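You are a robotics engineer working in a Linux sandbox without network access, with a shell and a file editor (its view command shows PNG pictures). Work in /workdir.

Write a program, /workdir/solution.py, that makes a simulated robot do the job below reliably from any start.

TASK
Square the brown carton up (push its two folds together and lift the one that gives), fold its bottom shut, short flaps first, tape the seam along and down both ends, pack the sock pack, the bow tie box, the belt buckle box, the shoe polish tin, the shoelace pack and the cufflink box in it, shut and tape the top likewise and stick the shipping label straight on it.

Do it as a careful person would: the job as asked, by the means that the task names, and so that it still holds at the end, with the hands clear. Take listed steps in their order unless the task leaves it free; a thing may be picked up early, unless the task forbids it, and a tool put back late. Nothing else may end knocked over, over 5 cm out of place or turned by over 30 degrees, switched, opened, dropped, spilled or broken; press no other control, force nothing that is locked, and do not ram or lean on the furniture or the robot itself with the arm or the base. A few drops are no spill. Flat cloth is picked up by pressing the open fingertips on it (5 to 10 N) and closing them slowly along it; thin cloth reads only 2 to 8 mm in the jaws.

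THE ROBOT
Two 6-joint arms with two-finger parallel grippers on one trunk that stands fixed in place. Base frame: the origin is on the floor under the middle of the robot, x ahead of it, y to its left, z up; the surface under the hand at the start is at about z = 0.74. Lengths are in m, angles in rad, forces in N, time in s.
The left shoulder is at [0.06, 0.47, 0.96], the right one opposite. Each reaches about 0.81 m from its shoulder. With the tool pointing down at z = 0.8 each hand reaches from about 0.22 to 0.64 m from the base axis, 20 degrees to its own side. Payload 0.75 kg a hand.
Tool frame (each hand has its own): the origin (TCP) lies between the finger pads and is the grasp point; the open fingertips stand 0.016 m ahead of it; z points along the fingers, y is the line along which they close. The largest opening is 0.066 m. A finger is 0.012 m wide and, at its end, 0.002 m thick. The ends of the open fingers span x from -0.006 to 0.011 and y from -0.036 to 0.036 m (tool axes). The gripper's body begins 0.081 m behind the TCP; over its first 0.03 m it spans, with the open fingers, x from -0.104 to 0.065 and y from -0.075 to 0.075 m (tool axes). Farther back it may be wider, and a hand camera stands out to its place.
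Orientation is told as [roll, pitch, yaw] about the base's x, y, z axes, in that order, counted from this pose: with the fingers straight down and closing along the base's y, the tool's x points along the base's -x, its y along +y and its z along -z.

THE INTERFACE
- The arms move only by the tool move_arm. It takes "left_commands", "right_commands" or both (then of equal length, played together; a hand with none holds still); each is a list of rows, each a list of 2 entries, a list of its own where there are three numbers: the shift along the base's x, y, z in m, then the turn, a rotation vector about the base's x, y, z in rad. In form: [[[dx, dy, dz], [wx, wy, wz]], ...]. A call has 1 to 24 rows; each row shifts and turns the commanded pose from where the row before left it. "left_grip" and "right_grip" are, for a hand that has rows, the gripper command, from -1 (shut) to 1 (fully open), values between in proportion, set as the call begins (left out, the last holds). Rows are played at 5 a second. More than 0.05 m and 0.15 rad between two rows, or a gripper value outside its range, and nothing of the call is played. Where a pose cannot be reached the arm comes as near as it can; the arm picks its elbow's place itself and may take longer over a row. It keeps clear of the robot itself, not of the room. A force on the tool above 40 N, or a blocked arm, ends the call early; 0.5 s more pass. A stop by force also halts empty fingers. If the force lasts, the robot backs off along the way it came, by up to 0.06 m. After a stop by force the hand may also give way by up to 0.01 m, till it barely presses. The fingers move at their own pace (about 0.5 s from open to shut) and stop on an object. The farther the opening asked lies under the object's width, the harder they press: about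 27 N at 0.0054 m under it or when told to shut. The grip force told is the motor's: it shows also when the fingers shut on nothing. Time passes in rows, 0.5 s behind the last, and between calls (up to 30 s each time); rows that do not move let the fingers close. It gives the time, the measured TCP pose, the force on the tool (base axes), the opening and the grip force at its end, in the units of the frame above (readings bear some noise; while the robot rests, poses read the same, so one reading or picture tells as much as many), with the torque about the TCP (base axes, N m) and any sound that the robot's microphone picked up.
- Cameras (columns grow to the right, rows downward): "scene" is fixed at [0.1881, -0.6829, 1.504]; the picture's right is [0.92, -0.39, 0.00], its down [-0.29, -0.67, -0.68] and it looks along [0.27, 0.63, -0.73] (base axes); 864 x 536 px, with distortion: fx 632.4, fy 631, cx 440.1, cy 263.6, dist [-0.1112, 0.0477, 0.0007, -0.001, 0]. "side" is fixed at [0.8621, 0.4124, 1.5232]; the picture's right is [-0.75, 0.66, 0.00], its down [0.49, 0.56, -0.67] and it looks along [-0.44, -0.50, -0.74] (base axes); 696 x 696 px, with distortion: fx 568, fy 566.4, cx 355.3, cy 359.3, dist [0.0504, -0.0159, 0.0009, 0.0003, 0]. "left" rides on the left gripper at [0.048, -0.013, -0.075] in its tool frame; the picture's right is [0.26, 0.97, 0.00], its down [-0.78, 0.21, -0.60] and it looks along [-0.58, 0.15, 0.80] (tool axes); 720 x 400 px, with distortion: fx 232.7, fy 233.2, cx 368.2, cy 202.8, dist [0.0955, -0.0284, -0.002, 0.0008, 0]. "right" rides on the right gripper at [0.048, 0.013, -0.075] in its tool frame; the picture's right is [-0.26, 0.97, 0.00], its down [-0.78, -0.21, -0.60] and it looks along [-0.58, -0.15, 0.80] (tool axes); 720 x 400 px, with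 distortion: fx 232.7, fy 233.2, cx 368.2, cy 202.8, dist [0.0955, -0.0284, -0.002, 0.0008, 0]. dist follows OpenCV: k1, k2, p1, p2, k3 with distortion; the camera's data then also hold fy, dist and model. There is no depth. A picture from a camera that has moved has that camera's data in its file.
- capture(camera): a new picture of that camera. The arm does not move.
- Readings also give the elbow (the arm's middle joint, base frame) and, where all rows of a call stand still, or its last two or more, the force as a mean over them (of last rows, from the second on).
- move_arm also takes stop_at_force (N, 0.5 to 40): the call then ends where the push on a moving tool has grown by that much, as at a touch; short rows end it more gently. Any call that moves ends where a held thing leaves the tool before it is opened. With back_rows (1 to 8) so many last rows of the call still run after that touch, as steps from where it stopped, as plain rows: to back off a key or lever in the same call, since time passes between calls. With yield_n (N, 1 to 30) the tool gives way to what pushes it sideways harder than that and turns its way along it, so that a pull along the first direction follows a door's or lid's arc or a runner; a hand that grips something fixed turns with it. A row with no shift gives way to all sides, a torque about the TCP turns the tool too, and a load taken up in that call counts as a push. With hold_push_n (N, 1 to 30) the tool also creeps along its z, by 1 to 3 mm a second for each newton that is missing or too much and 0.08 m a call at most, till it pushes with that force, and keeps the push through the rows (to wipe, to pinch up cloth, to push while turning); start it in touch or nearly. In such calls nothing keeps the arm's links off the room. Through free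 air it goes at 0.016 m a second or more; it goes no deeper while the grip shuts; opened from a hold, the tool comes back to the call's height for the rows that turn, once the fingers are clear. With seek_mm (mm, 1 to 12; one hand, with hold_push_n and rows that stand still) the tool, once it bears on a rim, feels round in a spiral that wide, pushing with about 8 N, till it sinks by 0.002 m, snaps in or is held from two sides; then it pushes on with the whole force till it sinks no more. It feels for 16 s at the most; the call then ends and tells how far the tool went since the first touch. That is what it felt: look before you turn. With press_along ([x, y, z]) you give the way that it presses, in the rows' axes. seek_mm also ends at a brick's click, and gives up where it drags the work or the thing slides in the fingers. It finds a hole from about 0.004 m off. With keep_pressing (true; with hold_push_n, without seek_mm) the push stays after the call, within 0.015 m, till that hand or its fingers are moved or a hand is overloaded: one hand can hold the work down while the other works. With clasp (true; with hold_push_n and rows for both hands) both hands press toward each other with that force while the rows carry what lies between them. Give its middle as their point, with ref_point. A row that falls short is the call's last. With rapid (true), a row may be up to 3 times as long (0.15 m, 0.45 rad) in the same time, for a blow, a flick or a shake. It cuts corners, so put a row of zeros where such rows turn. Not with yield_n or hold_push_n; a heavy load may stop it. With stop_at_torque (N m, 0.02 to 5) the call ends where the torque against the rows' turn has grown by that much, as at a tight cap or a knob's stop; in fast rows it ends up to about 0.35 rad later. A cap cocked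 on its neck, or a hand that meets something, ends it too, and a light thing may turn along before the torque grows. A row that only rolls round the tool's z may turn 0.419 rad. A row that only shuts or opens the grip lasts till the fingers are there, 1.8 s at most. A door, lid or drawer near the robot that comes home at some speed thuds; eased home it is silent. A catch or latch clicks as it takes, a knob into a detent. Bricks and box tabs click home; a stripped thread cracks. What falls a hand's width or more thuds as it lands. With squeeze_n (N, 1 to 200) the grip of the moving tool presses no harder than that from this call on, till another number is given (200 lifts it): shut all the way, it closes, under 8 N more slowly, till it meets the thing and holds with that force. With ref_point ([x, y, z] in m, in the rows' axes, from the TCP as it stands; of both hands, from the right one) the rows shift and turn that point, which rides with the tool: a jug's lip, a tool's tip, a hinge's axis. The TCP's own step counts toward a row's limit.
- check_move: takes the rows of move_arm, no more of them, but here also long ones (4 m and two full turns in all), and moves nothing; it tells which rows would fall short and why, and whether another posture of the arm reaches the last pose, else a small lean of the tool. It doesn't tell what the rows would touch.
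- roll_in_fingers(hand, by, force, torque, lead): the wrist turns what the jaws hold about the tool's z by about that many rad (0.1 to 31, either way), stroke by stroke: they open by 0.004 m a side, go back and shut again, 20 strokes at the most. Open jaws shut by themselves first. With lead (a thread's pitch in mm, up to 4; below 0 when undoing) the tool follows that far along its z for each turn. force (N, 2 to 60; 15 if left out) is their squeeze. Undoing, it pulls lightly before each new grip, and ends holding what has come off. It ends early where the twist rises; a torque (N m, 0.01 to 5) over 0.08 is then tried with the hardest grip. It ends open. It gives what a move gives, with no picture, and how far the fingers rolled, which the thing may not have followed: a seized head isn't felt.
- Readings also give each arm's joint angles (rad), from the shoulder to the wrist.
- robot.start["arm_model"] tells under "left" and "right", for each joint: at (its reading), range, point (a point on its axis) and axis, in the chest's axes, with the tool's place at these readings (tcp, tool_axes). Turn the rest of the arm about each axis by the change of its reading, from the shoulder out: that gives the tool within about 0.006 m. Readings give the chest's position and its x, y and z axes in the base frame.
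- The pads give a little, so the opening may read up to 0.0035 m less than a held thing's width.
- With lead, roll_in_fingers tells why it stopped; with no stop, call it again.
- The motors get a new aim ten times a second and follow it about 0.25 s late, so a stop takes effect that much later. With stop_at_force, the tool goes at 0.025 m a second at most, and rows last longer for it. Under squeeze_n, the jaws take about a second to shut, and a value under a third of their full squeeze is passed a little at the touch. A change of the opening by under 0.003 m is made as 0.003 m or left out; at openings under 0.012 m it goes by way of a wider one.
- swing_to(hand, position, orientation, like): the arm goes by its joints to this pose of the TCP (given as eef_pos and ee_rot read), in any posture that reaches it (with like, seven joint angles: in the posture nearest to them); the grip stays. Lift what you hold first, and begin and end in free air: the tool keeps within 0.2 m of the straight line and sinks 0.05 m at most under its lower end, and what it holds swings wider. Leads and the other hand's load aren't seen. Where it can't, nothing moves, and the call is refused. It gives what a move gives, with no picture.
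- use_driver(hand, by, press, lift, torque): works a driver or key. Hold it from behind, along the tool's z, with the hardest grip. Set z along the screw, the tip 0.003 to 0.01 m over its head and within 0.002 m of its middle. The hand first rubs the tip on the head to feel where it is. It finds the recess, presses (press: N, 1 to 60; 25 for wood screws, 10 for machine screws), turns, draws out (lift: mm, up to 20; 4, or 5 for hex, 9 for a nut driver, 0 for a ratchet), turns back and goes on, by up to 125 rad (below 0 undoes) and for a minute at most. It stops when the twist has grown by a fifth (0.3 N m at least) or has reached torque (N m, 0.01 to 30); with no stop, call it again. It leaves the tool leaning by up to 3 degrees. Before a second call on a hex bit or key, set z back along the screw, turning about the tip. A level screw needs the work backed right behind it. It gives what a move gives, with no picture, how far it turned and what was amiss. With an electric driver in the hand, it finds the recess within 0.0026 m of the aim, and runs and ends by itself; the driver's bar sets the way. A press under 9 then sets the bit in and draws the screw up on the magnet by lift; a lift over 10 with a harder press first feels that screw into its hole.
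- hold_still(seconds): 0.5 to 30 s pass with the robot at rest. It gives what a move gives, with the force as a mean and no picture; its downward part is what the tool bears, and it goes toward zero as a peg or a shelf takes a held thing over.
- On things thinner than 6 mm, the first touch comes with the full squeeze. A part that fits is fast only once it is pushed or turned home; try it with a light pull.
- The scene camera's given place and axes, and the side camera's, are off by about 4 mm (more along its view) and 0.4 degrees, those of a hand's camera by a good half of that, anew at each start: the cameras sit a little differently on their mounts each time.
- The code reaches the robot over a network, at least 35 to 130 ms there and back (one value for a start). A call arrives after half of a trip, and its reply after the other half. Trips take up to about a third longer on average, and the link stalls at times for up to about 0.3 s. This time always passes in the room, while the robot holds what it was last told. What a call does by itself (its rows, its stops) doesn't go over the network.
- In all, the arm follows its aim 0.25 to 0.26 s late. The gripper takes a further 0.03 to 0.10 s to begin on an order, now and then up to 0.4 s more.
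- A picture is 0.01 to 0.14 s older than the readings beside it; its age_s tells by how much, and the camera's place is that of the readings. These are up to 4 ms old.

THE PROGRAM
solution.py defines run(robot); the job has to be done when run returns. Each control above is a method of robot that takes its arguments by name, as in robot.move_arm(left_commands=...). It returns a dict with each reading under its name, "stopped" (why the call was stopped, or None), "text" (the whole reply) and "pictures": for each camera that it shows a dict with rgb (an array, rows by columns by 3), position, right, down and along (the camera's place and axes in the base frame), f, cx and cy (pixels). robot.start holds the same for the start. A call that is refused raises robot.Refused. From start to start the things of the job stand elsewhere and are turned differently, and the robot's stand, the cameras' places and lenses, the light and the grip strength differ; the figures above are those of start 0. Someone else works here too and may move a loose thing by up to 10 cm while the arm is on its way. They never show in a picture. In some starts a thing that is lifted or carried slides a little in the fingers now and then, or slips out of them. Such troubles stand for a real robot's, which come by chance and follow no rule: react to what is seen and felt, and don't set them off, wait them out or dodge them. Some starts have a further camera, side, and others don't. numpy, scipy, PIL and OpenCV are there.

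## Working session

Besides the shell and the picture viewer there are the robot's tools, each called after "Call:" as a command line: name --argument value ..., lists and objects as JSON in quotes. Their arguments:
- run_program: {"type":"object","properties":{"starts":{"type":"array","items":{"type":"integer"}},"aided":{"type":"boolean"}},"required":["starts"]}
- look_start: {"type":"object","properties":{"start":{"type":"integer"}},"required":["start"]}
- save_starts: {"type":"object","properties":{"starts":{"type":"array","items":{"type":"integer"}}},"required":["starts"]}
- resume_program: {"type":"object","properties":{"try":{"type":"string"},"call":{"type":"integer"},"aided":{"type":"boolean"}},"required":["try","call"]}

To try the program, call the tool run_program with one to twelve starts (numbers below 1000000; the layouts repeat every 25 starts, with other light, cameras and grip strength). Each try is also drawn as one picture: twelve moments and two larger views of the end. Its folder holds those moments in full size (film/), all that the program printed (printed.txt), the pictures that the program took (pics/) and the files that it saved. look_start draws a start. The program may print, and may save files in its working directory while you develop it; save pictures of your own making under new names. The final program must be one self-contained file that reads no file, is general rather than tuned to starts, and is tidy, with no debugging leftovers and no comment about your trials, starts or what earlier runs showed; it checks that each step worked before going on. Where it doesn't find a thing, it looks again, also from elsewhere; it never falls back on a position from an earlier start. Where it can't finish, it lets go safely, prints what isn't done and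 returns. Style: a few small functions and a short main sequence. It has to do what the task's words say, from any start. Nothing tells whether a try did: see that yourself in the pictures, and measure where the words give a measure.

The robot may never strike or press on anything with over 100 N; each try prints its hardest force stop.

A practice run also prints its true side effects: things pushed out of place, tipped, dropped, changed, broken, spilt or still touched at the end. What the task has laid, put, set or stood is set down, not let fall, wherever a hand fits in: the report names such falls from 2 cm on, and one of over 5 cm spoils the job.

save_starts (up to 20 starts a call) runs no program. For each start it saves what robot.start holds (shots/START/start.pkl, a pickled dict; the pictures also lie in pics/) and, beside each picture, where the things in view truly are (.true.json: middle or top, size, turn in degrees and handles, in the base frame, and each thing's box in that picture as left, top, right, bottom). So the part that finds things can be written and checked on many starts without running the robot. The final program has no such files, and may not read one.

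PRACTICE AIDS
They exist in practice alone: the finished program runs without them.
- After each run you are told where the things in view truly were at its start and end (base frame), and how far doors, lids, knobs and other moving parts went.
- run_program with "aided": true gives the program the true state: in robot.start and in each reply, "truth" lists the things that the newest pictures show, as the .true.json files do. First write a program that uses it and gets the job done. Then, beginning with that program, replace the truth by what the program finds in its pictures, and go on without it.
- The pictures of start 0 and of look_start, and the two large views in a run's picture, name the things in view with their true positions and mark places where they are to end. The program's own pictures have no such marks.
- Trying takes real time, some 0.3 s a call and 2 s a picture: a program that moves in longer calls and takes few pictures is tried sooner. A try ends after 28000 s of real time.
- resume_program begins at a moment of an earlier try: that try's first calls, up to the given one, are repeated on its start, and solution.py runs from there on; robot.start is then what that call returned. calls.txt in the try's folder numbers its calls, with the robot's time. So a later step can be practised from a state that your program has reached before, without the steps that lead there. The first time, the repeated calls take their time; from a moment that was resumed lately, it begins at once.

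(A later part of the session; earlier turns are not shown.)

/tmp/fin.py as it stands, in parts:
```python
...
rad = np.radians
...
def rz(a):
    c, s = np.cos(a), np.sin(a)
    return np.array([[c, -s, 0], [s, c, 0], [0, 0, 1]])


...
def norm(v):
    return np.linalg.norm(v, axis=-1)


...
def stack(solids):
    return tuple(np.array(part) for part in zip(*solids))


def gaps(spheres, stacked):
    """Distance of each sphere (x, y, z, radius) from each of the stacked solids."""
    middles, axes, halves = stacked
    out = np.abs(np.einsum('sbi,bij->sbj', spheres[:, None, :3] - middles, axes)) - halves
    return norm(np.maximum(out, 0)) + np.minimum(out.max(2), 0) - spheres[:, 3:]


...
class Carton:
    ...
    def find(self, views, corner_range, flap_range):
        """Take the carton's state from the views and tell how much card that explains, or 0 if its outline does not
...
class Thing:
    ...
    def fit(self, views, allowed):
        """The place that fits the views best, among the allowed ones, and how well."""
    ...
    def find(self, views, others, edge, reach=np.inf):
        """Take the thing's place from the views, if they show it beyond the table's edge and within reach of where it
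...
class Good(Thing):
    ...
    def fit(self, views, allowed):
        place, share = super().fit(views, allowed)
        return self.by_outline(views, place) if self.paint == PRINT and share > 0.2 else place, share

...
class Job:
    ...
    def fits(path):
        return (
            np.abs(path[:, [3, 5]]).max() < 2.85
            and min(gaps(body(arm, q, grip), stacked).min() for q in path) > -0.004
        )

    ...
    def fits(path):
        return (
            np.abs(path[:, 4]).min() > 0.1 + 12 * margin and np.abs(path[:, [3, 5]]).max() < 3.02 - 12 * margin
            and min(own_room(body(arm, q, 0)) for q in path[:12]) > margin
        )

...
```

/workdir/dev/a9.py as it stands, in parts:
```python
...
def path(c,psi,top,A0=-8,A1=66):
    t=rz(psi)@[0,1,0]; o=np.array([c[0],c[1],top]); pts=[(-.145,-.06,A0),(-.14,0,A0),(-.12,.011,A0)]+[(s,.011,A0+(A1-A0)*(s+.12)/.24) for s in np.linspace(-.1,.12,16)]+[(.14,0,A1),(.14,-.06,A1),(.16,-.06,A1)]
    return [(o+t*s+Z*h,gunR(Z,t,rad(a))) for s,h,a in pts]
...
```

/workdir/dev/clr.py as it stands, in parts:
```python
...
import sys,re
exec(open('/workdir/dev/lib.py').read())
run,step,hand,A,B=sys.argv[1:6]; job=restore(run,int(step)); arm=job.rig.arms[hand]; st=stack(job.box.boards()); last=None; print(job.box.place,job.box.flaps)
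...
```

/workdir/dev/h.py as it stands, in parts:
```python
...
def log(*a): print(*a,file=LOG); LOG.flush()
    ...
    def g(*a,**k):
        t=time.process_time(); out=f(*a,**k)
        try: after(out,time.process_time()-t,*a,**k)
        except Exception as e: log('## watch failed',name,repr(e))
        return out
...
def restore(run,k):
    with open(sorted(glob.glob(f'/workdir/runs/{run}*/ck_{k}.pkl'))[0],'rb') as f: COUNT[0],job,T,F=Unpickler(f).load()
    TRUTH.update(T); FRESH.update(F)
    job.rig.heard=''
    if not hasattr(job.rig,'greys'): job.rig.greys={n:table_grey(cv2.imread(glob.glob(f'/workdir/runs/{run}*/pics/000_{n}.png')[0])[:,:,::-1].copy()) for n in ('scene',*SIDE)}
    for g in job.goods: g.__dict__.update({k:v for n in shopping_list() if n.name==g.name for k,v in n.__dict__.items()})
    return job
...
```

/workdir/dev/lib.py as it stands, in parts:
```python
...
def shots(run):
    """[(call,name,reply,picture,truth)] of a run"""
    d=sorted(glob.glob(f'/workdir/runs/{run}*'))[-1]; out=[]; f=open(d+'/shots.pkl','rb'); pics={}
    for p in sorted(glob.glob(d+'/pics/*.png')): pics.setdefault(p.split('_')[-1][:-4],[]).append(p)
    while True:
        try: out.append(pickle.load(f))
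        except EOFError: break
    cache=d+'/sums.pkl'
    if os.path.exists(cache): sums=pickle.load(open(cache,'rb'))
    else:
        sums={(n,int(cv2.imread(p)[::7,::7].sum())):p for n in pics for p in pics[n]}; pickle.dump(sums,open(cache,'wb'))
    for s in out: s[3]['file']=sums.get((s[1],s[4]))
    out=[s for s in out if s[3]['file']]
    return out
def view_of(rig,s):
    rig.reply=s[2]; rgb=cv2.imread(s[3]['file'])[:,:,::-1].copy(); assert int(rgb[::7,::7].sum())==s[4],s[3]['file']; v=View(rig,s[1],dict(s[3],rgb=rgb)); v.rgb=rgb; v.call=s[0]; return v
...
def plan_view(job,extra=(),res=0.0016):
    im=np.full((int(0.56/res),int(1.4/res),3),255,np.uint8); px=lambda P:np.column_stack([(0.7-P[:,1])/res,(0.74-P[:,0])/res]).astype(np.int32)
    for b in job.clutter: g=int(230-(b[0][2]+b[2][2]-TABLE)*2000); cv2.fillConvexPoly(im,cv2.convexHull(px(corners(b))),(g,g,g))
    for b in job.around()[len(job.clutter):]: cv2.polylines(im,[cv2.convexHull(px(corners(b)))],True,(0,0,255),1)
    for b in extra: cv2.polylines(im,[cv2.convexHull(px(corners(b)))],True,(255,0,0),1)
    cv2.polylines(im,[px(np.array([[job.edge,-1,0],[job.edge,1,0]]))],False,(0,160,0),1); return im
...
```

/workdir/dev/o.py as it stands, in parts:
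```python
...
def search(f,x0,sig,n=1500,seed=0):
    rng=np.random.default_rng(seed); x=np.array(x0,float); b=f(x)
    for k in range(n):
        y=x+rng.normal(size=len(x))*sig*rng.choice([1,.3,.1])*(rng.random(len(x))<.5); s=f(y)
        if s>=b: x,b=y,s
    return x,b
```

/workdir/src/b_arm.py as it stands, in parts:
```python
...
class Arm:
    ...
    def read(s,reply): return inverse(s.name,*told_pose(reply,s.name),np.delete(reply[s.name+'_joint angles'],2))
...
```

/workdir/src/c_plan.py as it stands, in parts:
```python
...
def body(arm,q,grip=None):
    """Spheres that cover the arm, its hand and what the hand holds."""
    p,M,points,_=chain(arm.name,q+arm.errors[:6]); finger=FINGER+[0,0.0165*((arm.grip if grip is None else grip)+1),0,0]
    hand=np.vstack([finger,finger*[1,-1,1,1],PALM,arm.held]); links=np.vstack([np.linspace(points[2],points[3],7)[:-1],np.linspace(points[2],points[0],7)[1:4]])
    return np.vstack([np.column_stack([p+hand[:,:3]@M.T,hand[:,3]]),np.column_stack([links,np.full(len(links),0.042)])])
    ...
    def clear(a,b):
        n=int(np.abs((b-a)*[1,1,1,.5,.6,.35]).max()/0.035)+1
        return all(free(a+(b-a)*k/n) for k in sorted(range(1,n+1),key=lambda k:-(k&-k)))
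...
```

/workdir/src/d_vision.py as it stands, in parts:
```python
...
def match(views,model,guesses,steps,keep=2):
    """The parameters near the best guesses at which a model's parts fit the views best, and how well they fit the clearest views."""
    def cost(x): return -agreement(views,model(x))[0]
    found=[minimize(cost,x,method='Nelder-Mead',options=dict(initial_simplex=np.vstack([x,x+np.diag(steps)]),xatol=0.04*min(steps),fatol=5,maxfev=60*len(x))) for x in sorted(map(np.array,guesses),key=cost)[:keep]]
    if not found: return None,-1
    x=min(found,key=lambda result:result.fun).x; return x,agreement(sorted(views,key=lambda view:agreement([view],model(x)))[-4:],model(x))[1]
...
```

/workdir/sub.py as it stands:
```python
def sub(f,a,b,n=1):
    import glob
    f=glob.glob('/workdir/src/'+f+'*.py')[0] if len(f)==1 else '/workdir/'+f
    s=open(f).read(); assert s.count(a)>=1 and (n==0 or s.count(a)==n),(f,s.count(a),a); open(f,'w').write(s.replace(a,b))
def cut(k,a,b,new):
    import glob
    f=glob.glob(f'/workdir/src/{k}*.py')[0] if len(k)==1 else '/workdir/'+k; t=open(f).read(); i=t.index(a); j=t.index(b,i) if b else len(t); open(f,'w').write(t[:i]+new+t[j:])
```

```bash
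cd /workdir && cat src/i_flaps.py; grep '^##' runs/095_start119/log.txt | sed -n '/STEP 4/,/STEP 5/p' | cut -c1-190;  grep '^##' runs/095_start1002/log.txt | sed -n '/STEP 10/,/STEP 11/p' | cut -c1-190
```

```text
SECTION='Folding the flaps'
NOTE='The force (N) that a fingertip needs to bend a flap.'
CREASE={'long':5.5,'short':4.0}
def on_flap(box,out,angle,M,face=1):
    """Fingertip pose on the flap of the wall that faces `out`, on its outer or inner face, and the way to push it."""
    tilt=rad(angle); normal=face*(np.sin(tilt)*Z+np.cos(tilt)*out); hinge=out*[SHORT+BOARD,LONG+BOARD,0]/2-Z*0.004*abs(out[1])
    point=hinge+np.interp(angle,[0,90,130],[0.064,0.052,0.045])*(np.cos(tilt)*Z-np.sin(tilt)*out)+normal*BOARD/2
    return box.at(*poke(point,normal,M)),-rz(box.place[2])@normal
def flap_step(box,kind,hand,angle,effort=0):
    """Pose and push of one hand while both bend a pair of flaps."""
    def by_angle(*values): return np.interp(angle,[0,90,160],values)
    if kind=='long': M=attitude(170,-0.7,-0.42) if hand=='left' else attitude(-10,0.55,0.3)
    else: M=attitude(90,0,-by_angle(0.45,0.25,-0.06)) if hand=='left' else attitude(-90,by_angle(0.45,0.1,0),by_angle(0.3,0.25,-0.04))
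    pose,way=on_flap(box,-SIDE[hand]*(X if kind=='long' else Y),angle,M); return pose,way*effort*CREASE[kind]
def fold(job,kind,deepest):
    """Bend a pair of flaps from their rest to an angle or till one jams, a hand on each, and let them spring back."""
    rig=job.rig; box=job.box; pair={'left':2,'right':0} if kind=='long' else {'left':1,'right':3}; n=max(round((deepest-box.flaps[list(pair.values())].min())/10),2); angles={}
    def way(hand,*ends): return [flap_step(box,kind,hand,angle)[0] for angle in np.linspace(*ends)]
    for hand,arm in rig.arms.items():
        rest=min(box.flaps[pair[hand]],deepest-30); angles[hand]=np.r_[rest+np.array([-25 if kind=='long' else -35,-18,-11,-4,4]),np.linspace(rest+12,deepest,n)]
        poses=way(hand,angles[hand][0],deepest,12); travel(rig,arm,[raised(arm,poses[0],0.05)]+poses,job.around(),1 if (hand,kind)==('left','short') else -1)
    job.check_box()
    for k,effort in enumerate([0,0,0,0,0.35,0.7]+[1]*(n-1)):
        steps={hand:flap_step(box,kind,hand,angles[hand][k],effort) for hand in SIDE}
        if not rig.servo(**{hand:[step] for hand,step in steps.items()}): break
        if any((pose[0]-rig.at(rig.arms[hand])[0])@push>0.018*CREASE[kind] for hand,(pose,push) in steps.items()): break
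    rig.wait(4); rig.left.relax(); rig.right.relax(); back={}
    for hand,arm in rig.arms.items():
        reached=angles[hand][k]; box.flaps[pair[hand]]=max(0.58*reached,box.flaps[pair[hand]]); poses=way(hand,reached-12,reached*0.5-7,5); back[hand]=poses+[raised(arm,poses[-1],0.06)]
    rig.go(0.012,**back)
def flap_pinch(box,angle,lift=0):
    """The right hand's pose that pinches the nearer long flap from above."""
    bent=ry(rad(angle)); return box.at(bent@Z*(0.055+lift)-X*(SHORT+BOARD)/2,bent@attitude(-90,0,0.35))
def carry_and_spread(job):
    """Carry the open carton by a flap to where both hands can work on it, bend its long flaps outward, and draw the
    far one sideways as far as the carton is out of square."""
    rig=job.rig; left,right=rig.left,rig.right; box=job.box; there=Carton(BENCH,True,box.sealed); near,far=box.flaps[::2]; shift=BENCH-box.place; shift[2]=wrap(shift[2],np.pi)
    way=[flap_pinch(box,near,0.06),flap_pinch(box,near)]+[up(flap_pinch(Carton(box.place+shift*part,True,box.sealed),near),0.012) for part in np.linspace(0,1,7)]+[flap_pinch(there,near)]
    travel(rig,right,way+[flap_pinch(there,-40)],job.around(),0)
    if job.box_moved(): return
    rig.go(right=way[1]); rig.settle(right)
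    if rig.grip(right,-1)>0.0008:
        rig.go(0.012,right=way[2:]); rig.settle(right); box.place=BENCH.copy()
        def inside(angle,drawn=0):
            (p,M),push=on_flap(box,X,angle,attitude(-90,-0.3,-0.5),-1); return (p+rz(BENCH[2])@Y*SHORT*np.cos(box.corner)*(drawn-0.5),M),push
        travel(rig,left,[raised(left,inside(far+35)[0],0.05)]+[inside(angle)[0] for angle in (far+35,0,-40)],job.around(),-1); rig.go(0.012,left=[inside(far+35)[0],inside(far+15)[0]])
        steps=list(zip([*np.linspace(near,-40,6),-40],[*np.linspace(far,-40,6),-40],[0,2,3.2,3.7,4.1,4.5,4.5],[0,0,0.2,0.5,0.8,1,1.2]))
        rig.servo(left=[(inside(angle,drawn)[0],inside(angle)[1]*force) for _,angle,force,drawn in steps],right=[(flap_pinch(box,angle),-inside(0)[1]*force) for angle,_,force,_ in steps])
        left.relax(); right.relax(); rig.go(left=[inside(angle,1)[0] for angle in (-30,-20,0,15)],right=[flap_pinch(box,angle) for angle in (-32,-25,-21,-21)]); box.flaps[::2]=-18
    rig.grip(right,0); rig.go(left=raised(left,left.pose(),0.05),right=back_off(right.pose(),0.07))
def is_set_up(box): return on_bench(box) and box.flaps[::2].max()<-7
def set_up(job):
    box=job.box; clear(job,[])
    for askew in rad([5,6,7,8]):
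        carry_and_spread(job); job.look_at_box(6,20)
        if is_set_up(box) and abs(box.corner-np.pi/2)<askew: return
    raise Trouble('the carton could not be set up for folding')
def shut_flaps(job):
    """Fold the short flaps, so far that they stay flat, and then the long ones."""
    box=job.box
    for flat in (80,70,55,55):
        if box.flaps[::2].max()<38:
            if not is_set_up(box): set_up(job)
            if box.flaps[1::2].min()<80: fold(job,'short',160); job.look_at_box(6,80)
            if box.flaps[1::2].min()<flat or not on_bench(box,0.03): continue
        else: bring_back(job)
        fold(job,'long',90); job.look_at_box(4,60)
        if box.flaps[::2].min()>38: return
        box.flaps[1::2]=np.minimum(box.flaps[1::2],64)
    raise Trouble('the flaps would not fold shut')
## STEP 4 fold the bottom shut at call 341 998s
## 352 box 75346 U 0.61 3s [ 0.383 -0.078] 57.1 c87 [-16 -16 -19  -1] ERR [ 3 -4  0] 1.1 | ([0.329, -0.144, 0.879], -34.0, 90) wall 88 bot -18 0 -20 0 top -0 0 1 .
## 352 moved False
## 369 fold None 3s
## 382 box 119552 U 0.74 4s [ 0.471 -0.081] 97.0 c80 [-17  28 -19   6] ERR [ 5 -2  0] 0.0 | ([0.462, -0.166, 0.879], 7.0, 90) wall 80 bot -18 32 -19 5 top 1 -0 . .
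## 387 box 62766 U 0.73 2s [ 0.468 -0.081] 96.3 c80 [-17  28 -19   6] ERR [ 1 -2  0] -0.7 | ([0.462, -0.166, 0.879], 7.0, 90) wall 80 bot -18 32 -19 5 top 1 -0 . .
## 387 moved False
## 418 box 172464 U 0.88 4s [ 0.373 -0.07 ] 57.1 c88 [-17  29 -21   3] ERR [ 5 -2  0] 1.1 | ([0.318, -0.139, 0.879], -34.0, 90) wall 88 bot -19 32 -21 5 top -0 -0 0 0
## 428 box 100991 U 0.80 2s [ 0.372 -0.072] 56.8 c88 [-17  29 -21   4] ERR [ 3 -3  0] 0.8 | ([0.318, -0.139, 0.879], -34.0, 90) wall 88 bot -19 32 -21 5 top -0 -0 0 0
## 428 moved False
## 443 fold None 3s
## 455 box 161611 U 0.73 4s [ 0.368 -0.049] 65.4 c83 [-16  44 -22  43] ERR [ 2 -2  0] 0.4 | ([0.321, -0.121, 0.879], -25.0, 90) wall 84 bot -19 44 -21 41 top -0 -0 . 0
## 461 box 57162 U 0.76 3s [ 0.368 -0.049] 65.5 c83 [-16  45 -22  43] ERR [ 2 -3  0] 0.5 | ([0.321, -0.121, 0.879], -25.0, 90) wall 84 bot -19 44 -21 41 top -0 -0 . 0
## 461 moved False
## 493 box 167457 U 0.85 4s [ 0.374 -0.072] 57.5 c89 [-17  29 -21  40] ERR [ 4 -1  0] 0.5 | ([0.323, -0.143, 0.879], -33.0, 90) wall 90 bot -20 44 -22 41 top -0 -0 . 0
## 503 box 150733 U 0.69 2s [ 0.374 -0.073] 57.5 c89 [-17  29 -21  40] ERR [ 3 -3  0] 0.5 | ([0.323, -0.143, 0.879], -33.0, 90) wall 90 bot -20 44 -22 41 top -0 -0 0 0
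## 503 moved False
## 523 fold None 3s
## 537 box 153900 U 0.79 2s [ 0.37  -0.074] 56.2 c89 [-17  94 -22  94] ERR [ 3 -2  0] 0.2 | ([0.317, -0.143, 0.879], -34.0, 90) wall 90 bot -20 94 -21 96 top 1 -0 . 0
## 544 box 134162 U 0.72 3s [ 0.368 -0.074] 55.3 c89 [-17  94 -22  94] ERR [ 0 -1  0] -0.7 | ([0.317, -0.143, 0.879], -34.0, 90) wall 90 bot -20 94 -21 96 top 1 -0 -0 0
## 544 moved False
## 562 fold None 3s
## 575 box 128239 U 0.78 2s [ 0.37  -0.073] 56.6 c89 [53 94 50 94] ERR [ 3 -2  0] 0.6 | ([0.318, -0.143, 0.879], -34.0, 90) wall 90 bot 52 94 52 96 top 2 -0 -0 0
## STEP 5 tape the bottom at call 575 1321s
## STEP 10 fold the top shut at call 882 1748s
## 891 box 93228 U 0.73 3s [ 0.385 -0.077] 56.3 c90 [-15   1 -19   1] ERR [ 0 -3  1] 1.3 | ([0.434, -0.002, 0.795], -35.0, 90) wall 90 bot 90 90 90 90 top -19 1 -17 -0
## 891 moved False
## 914 fold None 3s
## 928 box 131133 U 0.81 3s [ 0.386 -0.077] 55.5 c89 [-17  93 -20  96] ERR [ 2 -4  1] 0.5 | ([0.434, -0.002, 0.795], -35.0, 90) wall 90 bot 90 90 . 90 top -19 95 -17 96
## 935 box 131320 U 0.79 2s [ 0.384 -0.077] 55.7 c89 [-17  93 -20  96] ERR [ 0 -4  1] 0.7 | ([0.434, -0.002, 0.795], -35.0, 90) wall 90 bot 90 90 90 90 top -19 95 -17 96
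## 935 moved False
## 953 fold None 3s
## 966 box 109786 U 0.76 3s [ 0.387 -0.077] 55.2 c89 [53 93 19 96] ERR [ 3 -5  1] 0.2 | ([0.434, -0.002, 0.795], -35.0, 90) wall 90 bot 90 . 90 . top 52 95 52 96
## 972 box 130304 U 0.62 2s [ 0.385 -0.077] 55.7 c89 [53 64 19 64] ERR [ 1 -4  1] 0.7 | ([0.434, -0.002, 0.795], -35.0, 90) wall 90 bot 90 . 90 . top 52 95 52 96
## 972 moved False
## 986 fold None 3s
## 999 box 109656 U 0.74 4s [ 0.387 -0.077] 55.3 c89 [54 82 21 79] ERR [ 3 -4  1] 0.3 | ([0.434, -0.002, 0.795], -35.0, 90) wall 90 bot 90 . 90 . top 53 95 53 96
## 1005 box 131106 U 0.67 2s [ 0.385 -0.077] 55.5 c89 [54 64 21 64] ERR [ 1 -4  1] 0.5 | ([0.434, -0.002, 0.795], -35.0, 90) wall 90 bot 90 . 90 . top 53 95 53 96
## 1005 moved False
## 1019 fold None 3s
## 1032 box 110225 U 0.74 4s [ 0.387 -0.076] 55.2 c89 [54 81 21 79] ERR [ 3 -4  1] 0.2 | ([0.434, -0.002, 0.795], -35.0, 90) wall 90 bot 90 . 90 . top 53 95 54 96
## 1038 box 128504 U 0.65 2s [ 0.385 -0.077] 55.6 c89 [54 64 21 64] ERR [ 1 -4  1] 0.6 | ([0.434, -0.002, 0.795], -35.0, 90) wall 90 bot 90 . 90 . top 53 95 54 96
## 1038 moved False
## 1052 fold None 3s
## 1065 box 109174 U 0.75 4s [ 0.387 -0.077] 55.2 c89 [54 82 19 79] ERR [ 3 -4  1] 0.2 | ([0.434, -0.002, 0.795], -35.0, 90) wall 90 bot 90 . 90 . top 53 95 54 96
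## TROUBLE 1065 Trouble('the flaps would not fold shut') do>shut_flaps
## 1081 box 109397 U 0.73 3s [ 0.386 -0.077] 55.2 c89 [55 83 55 78] ERR [ 3 -4  1] 0.2 | ([0.434, -0.002, 0.795], -35.0, 90) wall 90 bot . 90 90 . top 53 95 54 96
## 1089 box 126124 U 0.61 3s [ 0.385 -0.077] 55.5 c89 [54 83 55 78] ERR [ 1 -4  1] 0.5 | ([0.434, -0.002, 0.795], -35.0, 90) wall 90 bot 90 90 90 . top 53 95 54 96
## 1089 moved False
## 1100 fold None 3s
## 1113 box 108281 U 0.76 4s [ 0.386 -0.077] 55.2 c89 [55 82 54 78] ERR [ 3 -4  1] 0.2 | ([0.434, -0.003, 0.795], -35.0, 90) wall 90 bot 90 . 90 . top 54 95 54 96
## STEP 11 tape the top at call 1113 2041s
```

```bash
cd /workdir && sed -n '/^class Carton/,/^class Thing/p' src/e_things.py; cat rows; ./rows 095_start119 353 369;  ./rows 095_start119 429 443
```

```text
class Carton:
    """The carton, lying on a long wall or upright. Its place is that of the middle of its walls; its flaps are those at the
    end to be worked on, in degrees inward, and at the other end they stand straight until that end is sealed."""
    def __init__(s,place,upright=False,sealed=False,corner=np.pi/2):
        s.place=np.array(place,float); s.upright=upright; s.sealed=sealed; s.corner=corner; s.flaps=np.zeros(4)
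    def rim(s): return TALL+(BOARD if s.sealed else FLAP+0.001)
    def at(s,point,M=np.eye(3)):
        """A pose given from the middle of the upper rim, with x across the seam and y along it."""
        K=rz(s.place[2]); return spot(s.place,s.rim())+K@point,K@M
    def state(s): return np.r_[s.place,s.corner,rad(s.flaps)]
    def boards(s,state=None):
        """The four walls and the eight flaps as solids."""
        state=s.state() if state is None else state; K=rz(state[2])@ry(s.upright*np.pi/2); across=np.array([0,-np.cos(state[3]),np.sin(state[3])])*SHORT/2
        middle=spot(state,s.rim()-TALL/2 if s.upright else BOARD+across[2]); folds=[-across-Y*LONG/2,-across+Y*LONG/2,across+Y*LONG/2,across-Y*LONG/2]; boards=[]
        for k in range(4):
            a,b=folds[k],folds[(k+1)%4]; along=unit(b-a); inward=np.cross(X,along); wall=(a+b-inward*BOARD)/2; half=TALL/2-k%2*0.004
            boards.append((wall,X,along,[half,norm(b-a)/2,BOARD/2]))
            for end,angle in ((-1,state[4+k]),(1,s.sealed*np.pi/2)):
                out=end*X*np.cos(angle)+inward*np.sin(angle); boards.append((wall+end*half*X+out*FLAP/2,out,along,[FLAP/2,norm(b-a)/2-0.002-k%2*0.001,BOARD/2]))
        return [(middle+K@centre,K@np.column_stack([x,y,np.cross(x,y)]),np.array(half)) for centre,x,y,half in boards]
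    def find(s,views,corner_range,flap_range,least=0.5):
        """Take the carton's state from the views and tell how much card that explains, or 0 if too small a share of its outline fits.
        The ranges tell by how many degrees its folds may have changed."""
        def parts(x): return [(CARD,list(map(corners,s.boards(np.r_[x,s.state()[len(x):]]))))]
        n=4 if corner_range>10 else 3
        guesses=[s.state()[:n]]+[np.r_[*s.place[:2],heading,s.corner][:n] for heading in s.place[2]+rad([-40,-20,20,40])]
        guesses+=[np.r_[xy,guess[2:]] for guess in guesses for view in views for xy in view.blobs(CARD,s.boards()[3][0][2]-TABLE,0.012,0.3)]
        for view in views: view.ignore([])
        kept=np.r_[match(views,parts,guesses,[0.015,0.015,0.1,0.2][:n],1)[0],s.state()[n:]]; state=kept.copy()
        for k in range(4,8):
            changes=np.arange(-1,1.1,0.25)*rad(flap_range); scores=[agreement(views,parts(state+np.eye(8)[k]*change))[0]-300*abs(change) for change in changes]
            state[k]+=changes[np.argmax(scores)]
        sigma=np.r_[0.02,0.02,0.1,rad([min(corner_range,8)]+[min(flap_range,8)]*4)]; fits=[fit_outline(x,sigma,lambda x:(s.boards(x),views),(20,12,7,4,3)) for x in np.unique([kept,state],axis=0)]
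        state,share=max(fits,key=lambda fit:fit[1])
        if share<least: return 0
        s.place,s.corner,s.flaps=state[:3],state[3],np.degrees(state[4:]); return max(agreement(views,parts(state))[0],1)
class Thing:
#!/bin/bash
# rows RUN A B [q]: log rows
cd /workdir; awk -v a=$2 -v b=$3 '{n=($1=="##"||$1=="!!"||$1=="#t")?$2:$1; if(n+0>0)c=n+0} c>=a&&c<=b' $(ls -d runs/$1*|tail -1)/log.txt | { [ -z "$4" ] && sed 's/ q \[[^]]*\]//' || cat; } | tr -s ' ' | sed 's/\[ /[/g;s/ \]/]/g;s/0\.\([0-9]\)/.\1/g;s/push \[-\?0\. -\?0\. -\?0\.\] //;s/ rot \[[^]]*\]//' | cut -c1-${W:-150}
353 m l at [.23 .029 .978] err [-1 4 1] w .0659 F [.1, -1.3, 3.6]
353 m r at [.521 -.172 .989] err [-3 2 0] w .0 F [.2, .7, 3.3]
354 m l at [.241 .02 .991] err [0 2 0] w .0659 F [-3.2, 1.2, -2.2]
354 m r at [.511 -.167 .998] err [0 -1 -2] w .0 F [14.0, 6.5, 1.9]
355 m l at [.245 .015 .996] err [-1 0 1] w .0659 F [-3.7, 9.5, -3.2]
355 m r at [.505 -.163 1.003] err [0 -1 0] w .0 F [13.2, 7.2, 1.1]
356 m l at [.252 .012 .999] err [0 0 -1] w .0659 F [-4.2, 1.4, -3.8]
356 m r at [.499 -.159 1.005] err [1 -1 1] w .0 F [13.4, 6.7, .9]
357 m l at [.262 .008 1.003] err [3 1 1] push [1.1 -.7 .3] w .0659 F [-4.2, 9.9, -2.2]
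357 m r at [.488 -.149 1.005] err [-2 3 0] push [-1.2 .8 -.1] w .0 F [12.4, 5.9, .9]
358 m l at [.265 .001 1.005] err [-1 -1 -1] push [2.3 -1.5 .2] w .0659 F [-5.8, 12.3, -4.6]
358 m r at [.483 -.146 1.006] err [0 1 1] push [-2.3 1.5 -.6] w .0 F [1.4, -1.9, -3.8]
359 m l at [.274 -.005 1.006] err [-1 -1 0] push [3.3 -2.2 -.4] w .0659 F [-7.6, 14.2, -2.7]
359 m r at [.478 -.143 1.004] err [2 -1 2] push [-3.1 2.1 -1.4] w .0 F [-5.4, -7.0, -.7]
360 m l at [.284 -.01 1.002] err [-1 0 -1] push [3.2 -2.1 -1.] w .0659 F [-7.6, 13.3, -2.6]
360 m r at [.475 -.143 .996] err [6 -7 -2] push [-2.9 1.9 -1.9] w .0 F [-5.7, -1.7, -1.9]
361 m l at [.29 -.016 .996] err [-4 -1 -4] push [3. -2. -1.7] w .066 F [-8.3, 12.0, -2.3]
361 m r at [.465 -.133 .992] err [2 -1 0] push [-2.7 1.7 -2.4] w .0 F [-2.8, -8.1, -.2]
362 m l at [.298 -.022 .992] err [-4 -1 -2] push [2.8 -1.8 -2.3] w .066 F [-9.6, 11.3, -.6]
362 m r at [.458 -.127 .988] err [1 0 2] push [-2.3 1.5 -2.9] w .0 F [-.3, -7.1, 2.4]
363 m l at [.305 -.026 .986] err [-4 -1 -1] push [2.4 -1.6 -2.8] w .066 F [-9.7, 13.7, .8]
363 m r at [.456 -.127 .979] err [3 -3 0] push [-1.9 1.3 -3.3] w .0 F [-3.8, -9.6, 2.0]
364 m l at [.309 -.03 .981] err [-5 -1 2] push [2. -1.3 -3.2] w .0659 F [-12.1, 14.8, 4.0]
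364 m r at [.453 -.126 .972] err [4 -4 2] push [-1.5 1. -3.6] w .0 F [.0, -8.2, 6.6]
365 m l at [.319 -.034 .979] err [0 -2 9] push [1.5 -1. -3.6] w .0659 F [-1.7, 13.2, 8.0]
365 m r at [.441 -.116 .959] err [-6 4 -2] push [-1. .7 -3.8] w .0 F [-7.3, -9.1, 4.6]
366 m l at [.322 -.036 .977] err [1 -3 17] push [1. -.6 -3.8] w .0659 F [-11.1, 15.2, 17.2]
366 m r at [.443 -.116 .955] err [-3 2 2] push [-.5 .3 -4.] w .0 F [-1.5, -11.6, 6.3]
367 m l at [.324 -.035 .977] err [2 -1 24] push [.4 -.3 -4.] w .0659 F [-14.0, 19.7, 23.3]
367 m r at [.445 -.115 .954] err [-1 3 8] push [0. -0. -4.] w .0 F [-11.9, -11.6, 11.4]
369 m l at [.301 -.018 1.056] err [-1 3 2] w .0659 F [-5.8, 14.2, -7.1]
369 m r at [.462 -.133 1.05] err [0 -2 -2] w .0 F [-8.3, -6.2, -5.6]
## 369 fold None 3s
429 m l at [.25 .01 1.007] err [-2 3 2] w .066 F [.8, -2.4, 3.4]
429 m r at [.505 -.164 .992] err [-4 3 0] w .0 F [1.2, 1.6, 3.8]
430 m l at [.27 -.001 1.006] err [1 2 1] w .066 F [-4.2, 11.4, -2.8]
430 m r at [.497 -.159 1.001] err [1 -2 -1] w .0 F [8.9, 5.0, -1.9]
431 m l at [.275 -.006 1.002] err [0 1 0] w .066 F [-4.9, 12.1, -2.9]
431 m r at [.49 -.154 1.004] err [0 -1 0] w .0 F [12.9, 6.1, 1.0]
432 m l at [.281 -.011 1.] err [-1 0 0] w .066 F [-5.5, 11.9, -2.8]
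432 m r at [.484 -.149 1.006] err [1 0 0] w .0 F [12.7, 6.2, 2.1]
433 m l at [.288 -.016 .994] err [0 0 -1] push [1. -.6 -.8] w .066 F [-6.9, 12.7, -3.6]
433 m r at [.475 -.144 1.005] err [0 0 0] push [-1.2 .8 -.2] w .0 F [2.8, -1.1, -4.2]
434 m l at [.294 -.02 .988] err [0 0 -2] push [1.8 -1.1 -1.8] w .066 F [-6.9, 13.6, -3.6]
434 m r at [.468 -.138 1.005] err [0 1 1] push [-2.3 1.5 -.7] w .0 F [-3.8, -5.0, -3.0]
435 m l at [.298 -.022 .98] err [-1 1 -3] push [2.2 -1.4 -3.] w .066 F [-7.9, 13.6, -1.3]
435 m r at [.461 -.133 .999] err [1 0 -1] push [-3. 2. -1.7] w .0 F [-6.5, -8.8, -1.5]
436 m l at [.301 -.026 .974] err [-3 -1 -2] push [1.8 -1.2 -3.3] w .066 F [-8.6, 14.1, -1.5]
436 m r at [.457 -.133 .994] err [5 -5 -1] push [-2.8 1.8 -2.3] w .0 F [-6.8, -9.8, -.7]
437 m l at [.302 -.029 .97] err [-5 -1 1] push [1.4 -.9 -3.6] w .0659 F [-9.8, 13.9, .1]
437 m r at [.451 -.127 .987] err [5 -4 -1] push [-2.4 1.6 -2.8] w .0 F [-4.1, -9.3, -1.3]
438 m l at [.303 -.031 .966] err [-5 -2 5] push [1. -.6 -3.8] w .0659 F [-11.5, 14.8, 4.6]
438 m r at [.446 -.124 .98] err [5 -5 1] push [-2. 1.3 -3.2] w .0 F [.5, -7.9, 2.4]
439 m l at [.304 -.032 .963] err [-5 -3 9] push [.5 -.4 -3.9] w .066 F [-12.7, 15.2, 1.9]
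439 m r at [.436 -.117 .969] err [-1 -1 -2] push [-1.5 1. -3.6] w .0 F [-4.9, -1.8, .5]
440 m l at [.305 -.033 .962] err [-4 -4 15] push [.1 -.1 -4.] w .066 F [-14.9, 18.7, 19.1]
440 m r at [.433 -.113 .961] err [-2 0 0] push [-1. .6 -3.8] w .0 F [-6.2, -1.4, 2.6]
441 m l at [.31 -.031 .959] err [1 -2 18] push [-.4 .2 -4.] w .066 F [-13.8, 15.1, 26.0]
441 m r at [.435 -.113 .957] err [0 -1 5] push [-.4 .3 -4.] w .0 F [-4.9, -11.8, 5.9]
443 m l at [.292 -.017 1.052] err [-2 3 3] w .066 F [-5.7, 13.9, -5.6]
443 m r at [.452 -.129 1.055] err [-1 -1 0] w .0 F [-11.6, -8.4, -5.0]
## 443 fold None 3s
```

```bash
cd /workdir && cat > dev/folds.py <<'E'
"""replay the look after each fold with the usual prior, print both fits"""
import sys,re; ARGS=sys.argv[1:]; exec(open('/workdir/dev/lib.py').read())
FITS=[]; fo=fit_outline
def fit_outline(*a): out=fo(*a); FITS.append((a[0],out)); return out
for run in ARGS:
  for d in sorted(glob.glob(f'runs/{run}*')):
    name=os.path.basename(d); L=[l for l in open(d+'/log.txt') if l.startswith('##')]; S=shots(name)
    for i,l in enumerate(L):
        if ' fold None' in l and ' box ' in L[i+1]:
            a=int(l.split()[1]); b=int(L[i+1].split()[1]); step=[int(m.split()[2]) for m in L[:i] if 'STEP' in m][-1]; job=restore(name,step); before=[m for m in L[:i] if ' box ' in m][-1]
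            m=re.search(r'\[(.*?)\] (\S+) c(\d+) \[(.*?)\]',before); box=job.box; box.place=np.r_[np.array(m[1].split(),float),rad(float(m[2]))]; box.corner=rad(float(m[3])); box.flaps=np.array(m[4].split(),float)
            long=box.flaps[1::2].min()>60
            if long: box.flaps[::2]=52
            else: box.flaps[1::2]=93
            FITS.clear(); V=[view_of(job.rig,s) for s in S if a<s[0]<=b]; box.find(V,*((4,60) if long else (6,80)))
            if len(FITS)>1: print(name,b,'long' if long else 'short',*[f'{np.round(deg(x[4:])).astype(int)} {sh:.2f}' for _,(x,sh) in FITS],'| chose',np.round(box.flaps).astype(int),L[i+1].split('wall')[1].strip(),flush=True)
E
python3 dev/folds.py 095_start10 > /tmp/f1.txt & python3 dev/folds.py 095_start11 091 > /tmp/f2.txt; wait; cat /tmp/f1.txt /tmp/f2.txt | tr -s ' '
```

```text
095_start1002 966 long [53 93 19 96] 0.76 [53 93 53 96] 0.76 | chose [53 93 53 96] 90 bot 90 . 90 . top 52 95 52 96
095_start1002 999 long [54 75 54 76] 0.73 [54 82 21 79] 0.74 | chose [54 82 21 79] 90 bot 90 . 90 . top 53 95 53 96
095_start1002 1032 long [55 76 54 76] 0.74 [54 81 21 79] 0.74 | chose [55 76 54 76] 90 bot 90 . 90 . top 53 95 54 96
095_start1002 1065 long [54 76 54 76] 0.74 [54 82 19 79] 0.75 | chose [54 82 19 79] 90 bot 90 . 90 . top 53 95 54 96
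095_start1002 1113 long [54 83 21 79] 0.75 [55 83 54 79] 0.75 | chose [55 83 54 79] 90 bot 90 . 90 . top 54 95 54 96
095_start1012 351 long [53 92 34 94] 0.65 [53 92 51 94] 0.71 | chose [53 92 51 94] 92 bot 52 94 52 97 top 2 . . .
095_start115 343 long [53 93 52 94] 0.79 [53 93 52 94] 0.79 | chose [53 93 52 94] 90 bot 52 98 52 92 top 1 . 0 .
095_start115 828 long [53 94 25 98] 0.70 [53 94 56 98] 0.73 | chose [53 94 56 98] 90 bot 90 . 90 . top 52 94 51 94
095_start119 382 short [-17 15 -15 6] 0.80 [-17 93 -19 93] 0.73 | chose [-17 15 -15 6] 80 bot -18 32 -19 5 top 1 -0 . .
095_start119 455 short [-16 44 -22 43] 0.78 [-16 93 -22 93] 0.60 | chose [-16 44 -22 43] 84 bot -19 44 -21 41 top -0 -0 . 0
```

```bash
cd /workdir && cat > /tmp/a.py <<'E'
exec(open('/workdir/sub.py').read())
sub('e',"""for x in np.unique([kept,state],axis=0)]
        state,share=max(fits,key=lambda fit:fit[1])
""","""for x in [kept,state][:1+(kept!=state).any()]]
        state,share=fits[-1] if fits[-1][1]>fits[0][1]+0.03 else fits[0]
""")
E
python3 /tmp/a.py; W=200 ./rows 095_start1024 928 936 q; W=200 ./rows 095_start119 1160 1166 q; grep -h refused runs/095*/log.txt | cut -c1-200 | head -4; cat > /tmp/b.py <<'E'
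exec(open('/workdir/dev/lib.py').read())
for d in sorted(glob.glob('runs/095*')+glob.glob('runs/091*')):
    last={}; out=[]
    for s in shots(os.path.basename(d)):
        for t in s[5]:
            n=t['name']
            if any(w in n for w in ('carton','pack','box','tin','tape','label')): continue
            c=np.array(t['centre']); same=[k for k in last if k[0]==n and norm(last[k][0]-c)<0.02]
            if not same: last[(n,len(last))]=(c,t.get('yaw',0),s[0]); continue
            c0,y0,k0=last[same[0]]
            if norm(c-c0)>0.0015 or abs(t.get('yaw',0)-y0)>0.5: out.append(f"{n} {k0}->{s[0]} {c-c0} {t.get('yaw',0)-y0}")
            last[same[0]]=(c,t.get('yaw',0),s[0])
    print(d,out[:4])
E
python3 /tmp/b.py
```

```text
928 m r at [.065 .04 .996] err [-3 -2 -3] w .0222 q [1.95 .69 1.18 -1.21 1.66 .68] F [-5.2, 14.9, -7.0]
 !! 928 ['heard: snap']
929 m l at [.402 -.036 .92] err [-2 1 3] w .0 q [.87 .7 1.07 .36 1.03 -1.57] F [-.1, .4, -5.8]
930 m l at [.501 .59 1.038] err [360 -177 2] w .0 q [-.32 -.02 1.77 .16 .85 -.71] F [9.4, 3.6, 1.0]
931 m l at [.141 .764 1.038] err [-1 -3 2] w .0 q [-1.3 -.62 2.35 -0. .71 -0.] F [.8, 5.5, 3.1]
932 m r at [.04 .024 1.029] err [11 7 -19] w .0218 q [1.99 .64 1.1 -1.11 1.75 .45] F [.1, 1.8, -9.0]
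 !! 932 ["right hand out of reach, approached as far as the arm can: row 3 (row 3: the arm would meet the robot's body; short by .006 m and .035 rad)"]
933 s r at [.058 .013 1.025] err [4 -2 -1] w .0218 q [1.94 .6 1.13 -1.02 1.76 .41] F [-5.2, 14.5, -4.9]
934 m r at [.103 -.064 1.04] err [1 -2 0] w .0217 q [1.61 .34 1.22 -.3 1.81 .08] F [-.4, 13.7, -1.6]
935 m r at [.115 -.083 1.042] err [1 -2 0] w .0217 q [1.47 .27 1.29 -.07 1.79 .08] F [1.0, 13.9, -.6]
936 m r at [.304 -.138 .982] err [-91 329 126] w .0217 q [.5 .19 2.19 1.52 1.24 .1] F [7.8, 4.4, -8.9]
1160 m l at [.404 -.031 .919] err [0 1 4] w .0 q [.87 .65 1.16 .37 .94 -1.51] F [-.8, 1.2, -5.6]
1161 m l at [.497 .583 1.033] err [354 -175 2] w .0 q [-.31 -.04 1.8 .16 .81 -.69] F [9.5, 4.0, 2.3]
1162 m l at [.144 .755 1.034] err [1 -3 3] w .0 q [-1.29 -.62 2.35 -.01 .71 .01] F [1.1, 5.8, 4.2]
1163 m r at [.035 .014 1.043] err [9 5 -15] w .0225 q [1.99 .62 1.08 -1.05 1.8 .38] F [-1.1, 4.5, -8.6]
 !! 1163 ["right hand out of reach, approached as far as the arm can: row 4 (row 4: the arm would meet the robot's body; short by .016 m and .07 rad)"]
1164 s r at [.082 .007 1.041] err [6 -2 -1] w .0225 q [1.89 .58 1.11 -1. 1.78 .4] F [-4.8, 16.1, -3.0]
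1165 m r at [.383 -.212 1.05] err [1 -3 -1] w .0225 q [.85 .21 1.36 -.34 1.64 .6] F [9.6, 1.0, -.5]
1166 m r at [.42 -.266 1.108] err [-3 -2 -2] w .0217 q [.18 -.27 2.1 1.2 .85 .76] F [9.7, 1.1, -2.1]
1076 !! refused swing_to it found no way there; nothing moved
1006 !! refused swing_to it found no way there; nothing moved
1008 !! refused swing_to it found no way there; nothing moved
1068 !! refused swing_to it found no way there; nothing moved
runs/091_start104 []
runs/091_start105 []
runs/091_start108 ['small sail 685->709 [0. 0. 0.] 5.0']
runs/091_start109 []
runs/091_start110 []
runs/091_start111 []
runs/091_start114 []
runs/091_start115 []
runs/091_start116 ['small sail 104->120 [0.001 0.    0.   ] 5.0', 'small sail 657->715 [0.    0.001 0.   ] -5.0']
runs/091_start119 []
runs/091_start121 []
runs/091_start126 []
runs/095_start1002 ['small sail 777->799 [0.    0.001 0.   ] -3.0']
runs/095_start1003 []
runs/095_start1006 []
runs/095_start1007 []
runs/095_start1012 []
runs/095_start1013 ['ship hull 698->838 [-0.001  0.     0.   ] -1.0']
runs/095_start1022 []
runs/095_start1023 []
runs/095_start1024 []
runs/095_start104 []
runs/095_start115 []
runs/095_start119 []
```

```bash
cd /workdir && cat > /tmp/b.py <<'E'
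exec(open('/workdir/dev/lib.py').read())
import re
ims=[]
for run,a,b,step in (('091_start116',104,120,1),('091_start108',685,709,9),('095_start1002',777,799,9)):
    job=restore(run,step); T={}
    for s in shots(run):
        if s[0]<=a:
            for t in s[5]:
                if any(w in t['name'] for w in ('sail','mast')) and t['centre'][1]<0.55: T[(t['name'],round(t['centre'][1],2))]=t
    if not ims: print([(t['name'],t['centre'],t['size'],t['yaw']) for t in T.values()])
    solids=[(np.array(t['centre']),rz(rad(t['yaw'])),np.array(t['size'])/2) for t in T.values()]; arm=job.rig.left
    for l in open(f'runs/{run}/log.txt'):
        m=re.match(r'(\d+) [ms] l at \[(.*?)\].* w (\S+) q \[(.*?)\]',l)
        if m and a<=int(m[1])<=b:
            q=np.array(m[4].split(),float); B=body(arm,q,float(m[3])/0.033-1); g=gaps(B,stack(solids)); gc=gaps(B,stack(job.clutter)).min()
            if g.min()<0.012: print(run,m[1],m[2],m[3],'true gap %.3f sphere %d map gap %.3f'%(g.min(),np.unravel_index(g.argmin(),g.shape)[0],gc))
    ims.append(plan_view(job,solids,0.001)[100:520,150:750])
    os.system(f"grep '^##' runs/{run}/log.txt | awk '$2>={a} && $2<={b}' | cut -c1-90")
cv2.imwrite('v/m.png',np.hstack(ims))
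E
python3 -u /tmp/b.py
```

```text
[('small sail', [0.355, 0.281, 0.779], [0.041, 0.096, 0.043], -90.0), ('topmast', [0.49, 0.255, 0.783], [0.028, 0.028, 0.087], -70.0), ('small sail', [0.355, 0.336, 0.779], [0.041, 0.096, 0.043], -90.0), ('topmast', [0.49, 0.315, 0.783], [0.028, 0.028, 0.087], -80.0), ('topmast', [0.49, 0.375, 0.783], [0.028, 0.028, 0.087], -90.0), ('sail stand', [0.355, 0.335, 0.77], [0.17, 0.06, 0.06], -90.0), ('small sail', [0.355, 0.391, 0.779], [0.041, 0.096, 0.043], -90.0)]
## 104 sock pack True 0.90 0.2s [ 0.296 -0.04   1.431] ERR [-2 -8] -1
## 113 take 0.4188790204786391 sock pack 1s
## 119 set_down True sock pack 1s
091_start108 690 0.413 0.201 0.779 0.0657 true gap 0.004 sphere 3 map gap 0.008
091_start108 691 0.412 0.202 0.765 0.0657 true gap -0.007 sphere 3 map gap 0.000
091_start108 692 0.414 0.205 0.765 0.0657 true gap -0.008 sphere 3 map gap 0.000
091_start108 693 0.414 0.206 0.764 0.054 true gap -0.006 sphere 3 map gap 0.001
091_start108 694 0.414 0.206 0.764 0.0522 true gap -0.005 sphere 3 map gap 0.001
## 685 belt buckle box True 0.69 0.4s [0.416 0.202 2.443] ERR [0 2] -0
## 695 take 0.4188790204786391 belt buckle box 2s
## 700 box 0 U 0.08 3s [ 0.38 -0.08] 56.5 c89 [-15   1 -18   0] ERR [6 1 1] -0.5 | ([0.423
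## 700 box 29522 U 0.85 1s [ 0.378 -0.081] 56.7 c89 [-15   1 -18   0] ERR [4 0 1] -0.3 | (
## 700 moved False
## 705 set_down True belt buckle box 0s
## 777 shoelace pack True 0.79 0.2s [0.27  0.216 0.471] ERR [ 4 -3] -1
## 785 take 0.4188790204786391 shoelace pack 1s
## 790 box 0 U 0.12 3s [ 0.386 -0.079] 55.9 c91 [-15   1 -18   3] ERR [ 1 -3  1] -0.1 | ([
## 790 box 20591 U 0.95 1s [ 0.384 -0.079] 55.8 c91 [-15   1 -18   3] ERR [-2 -3  1] -0.2 
## 790 moved False
## 795 set_down True shoelace pack 0s
```

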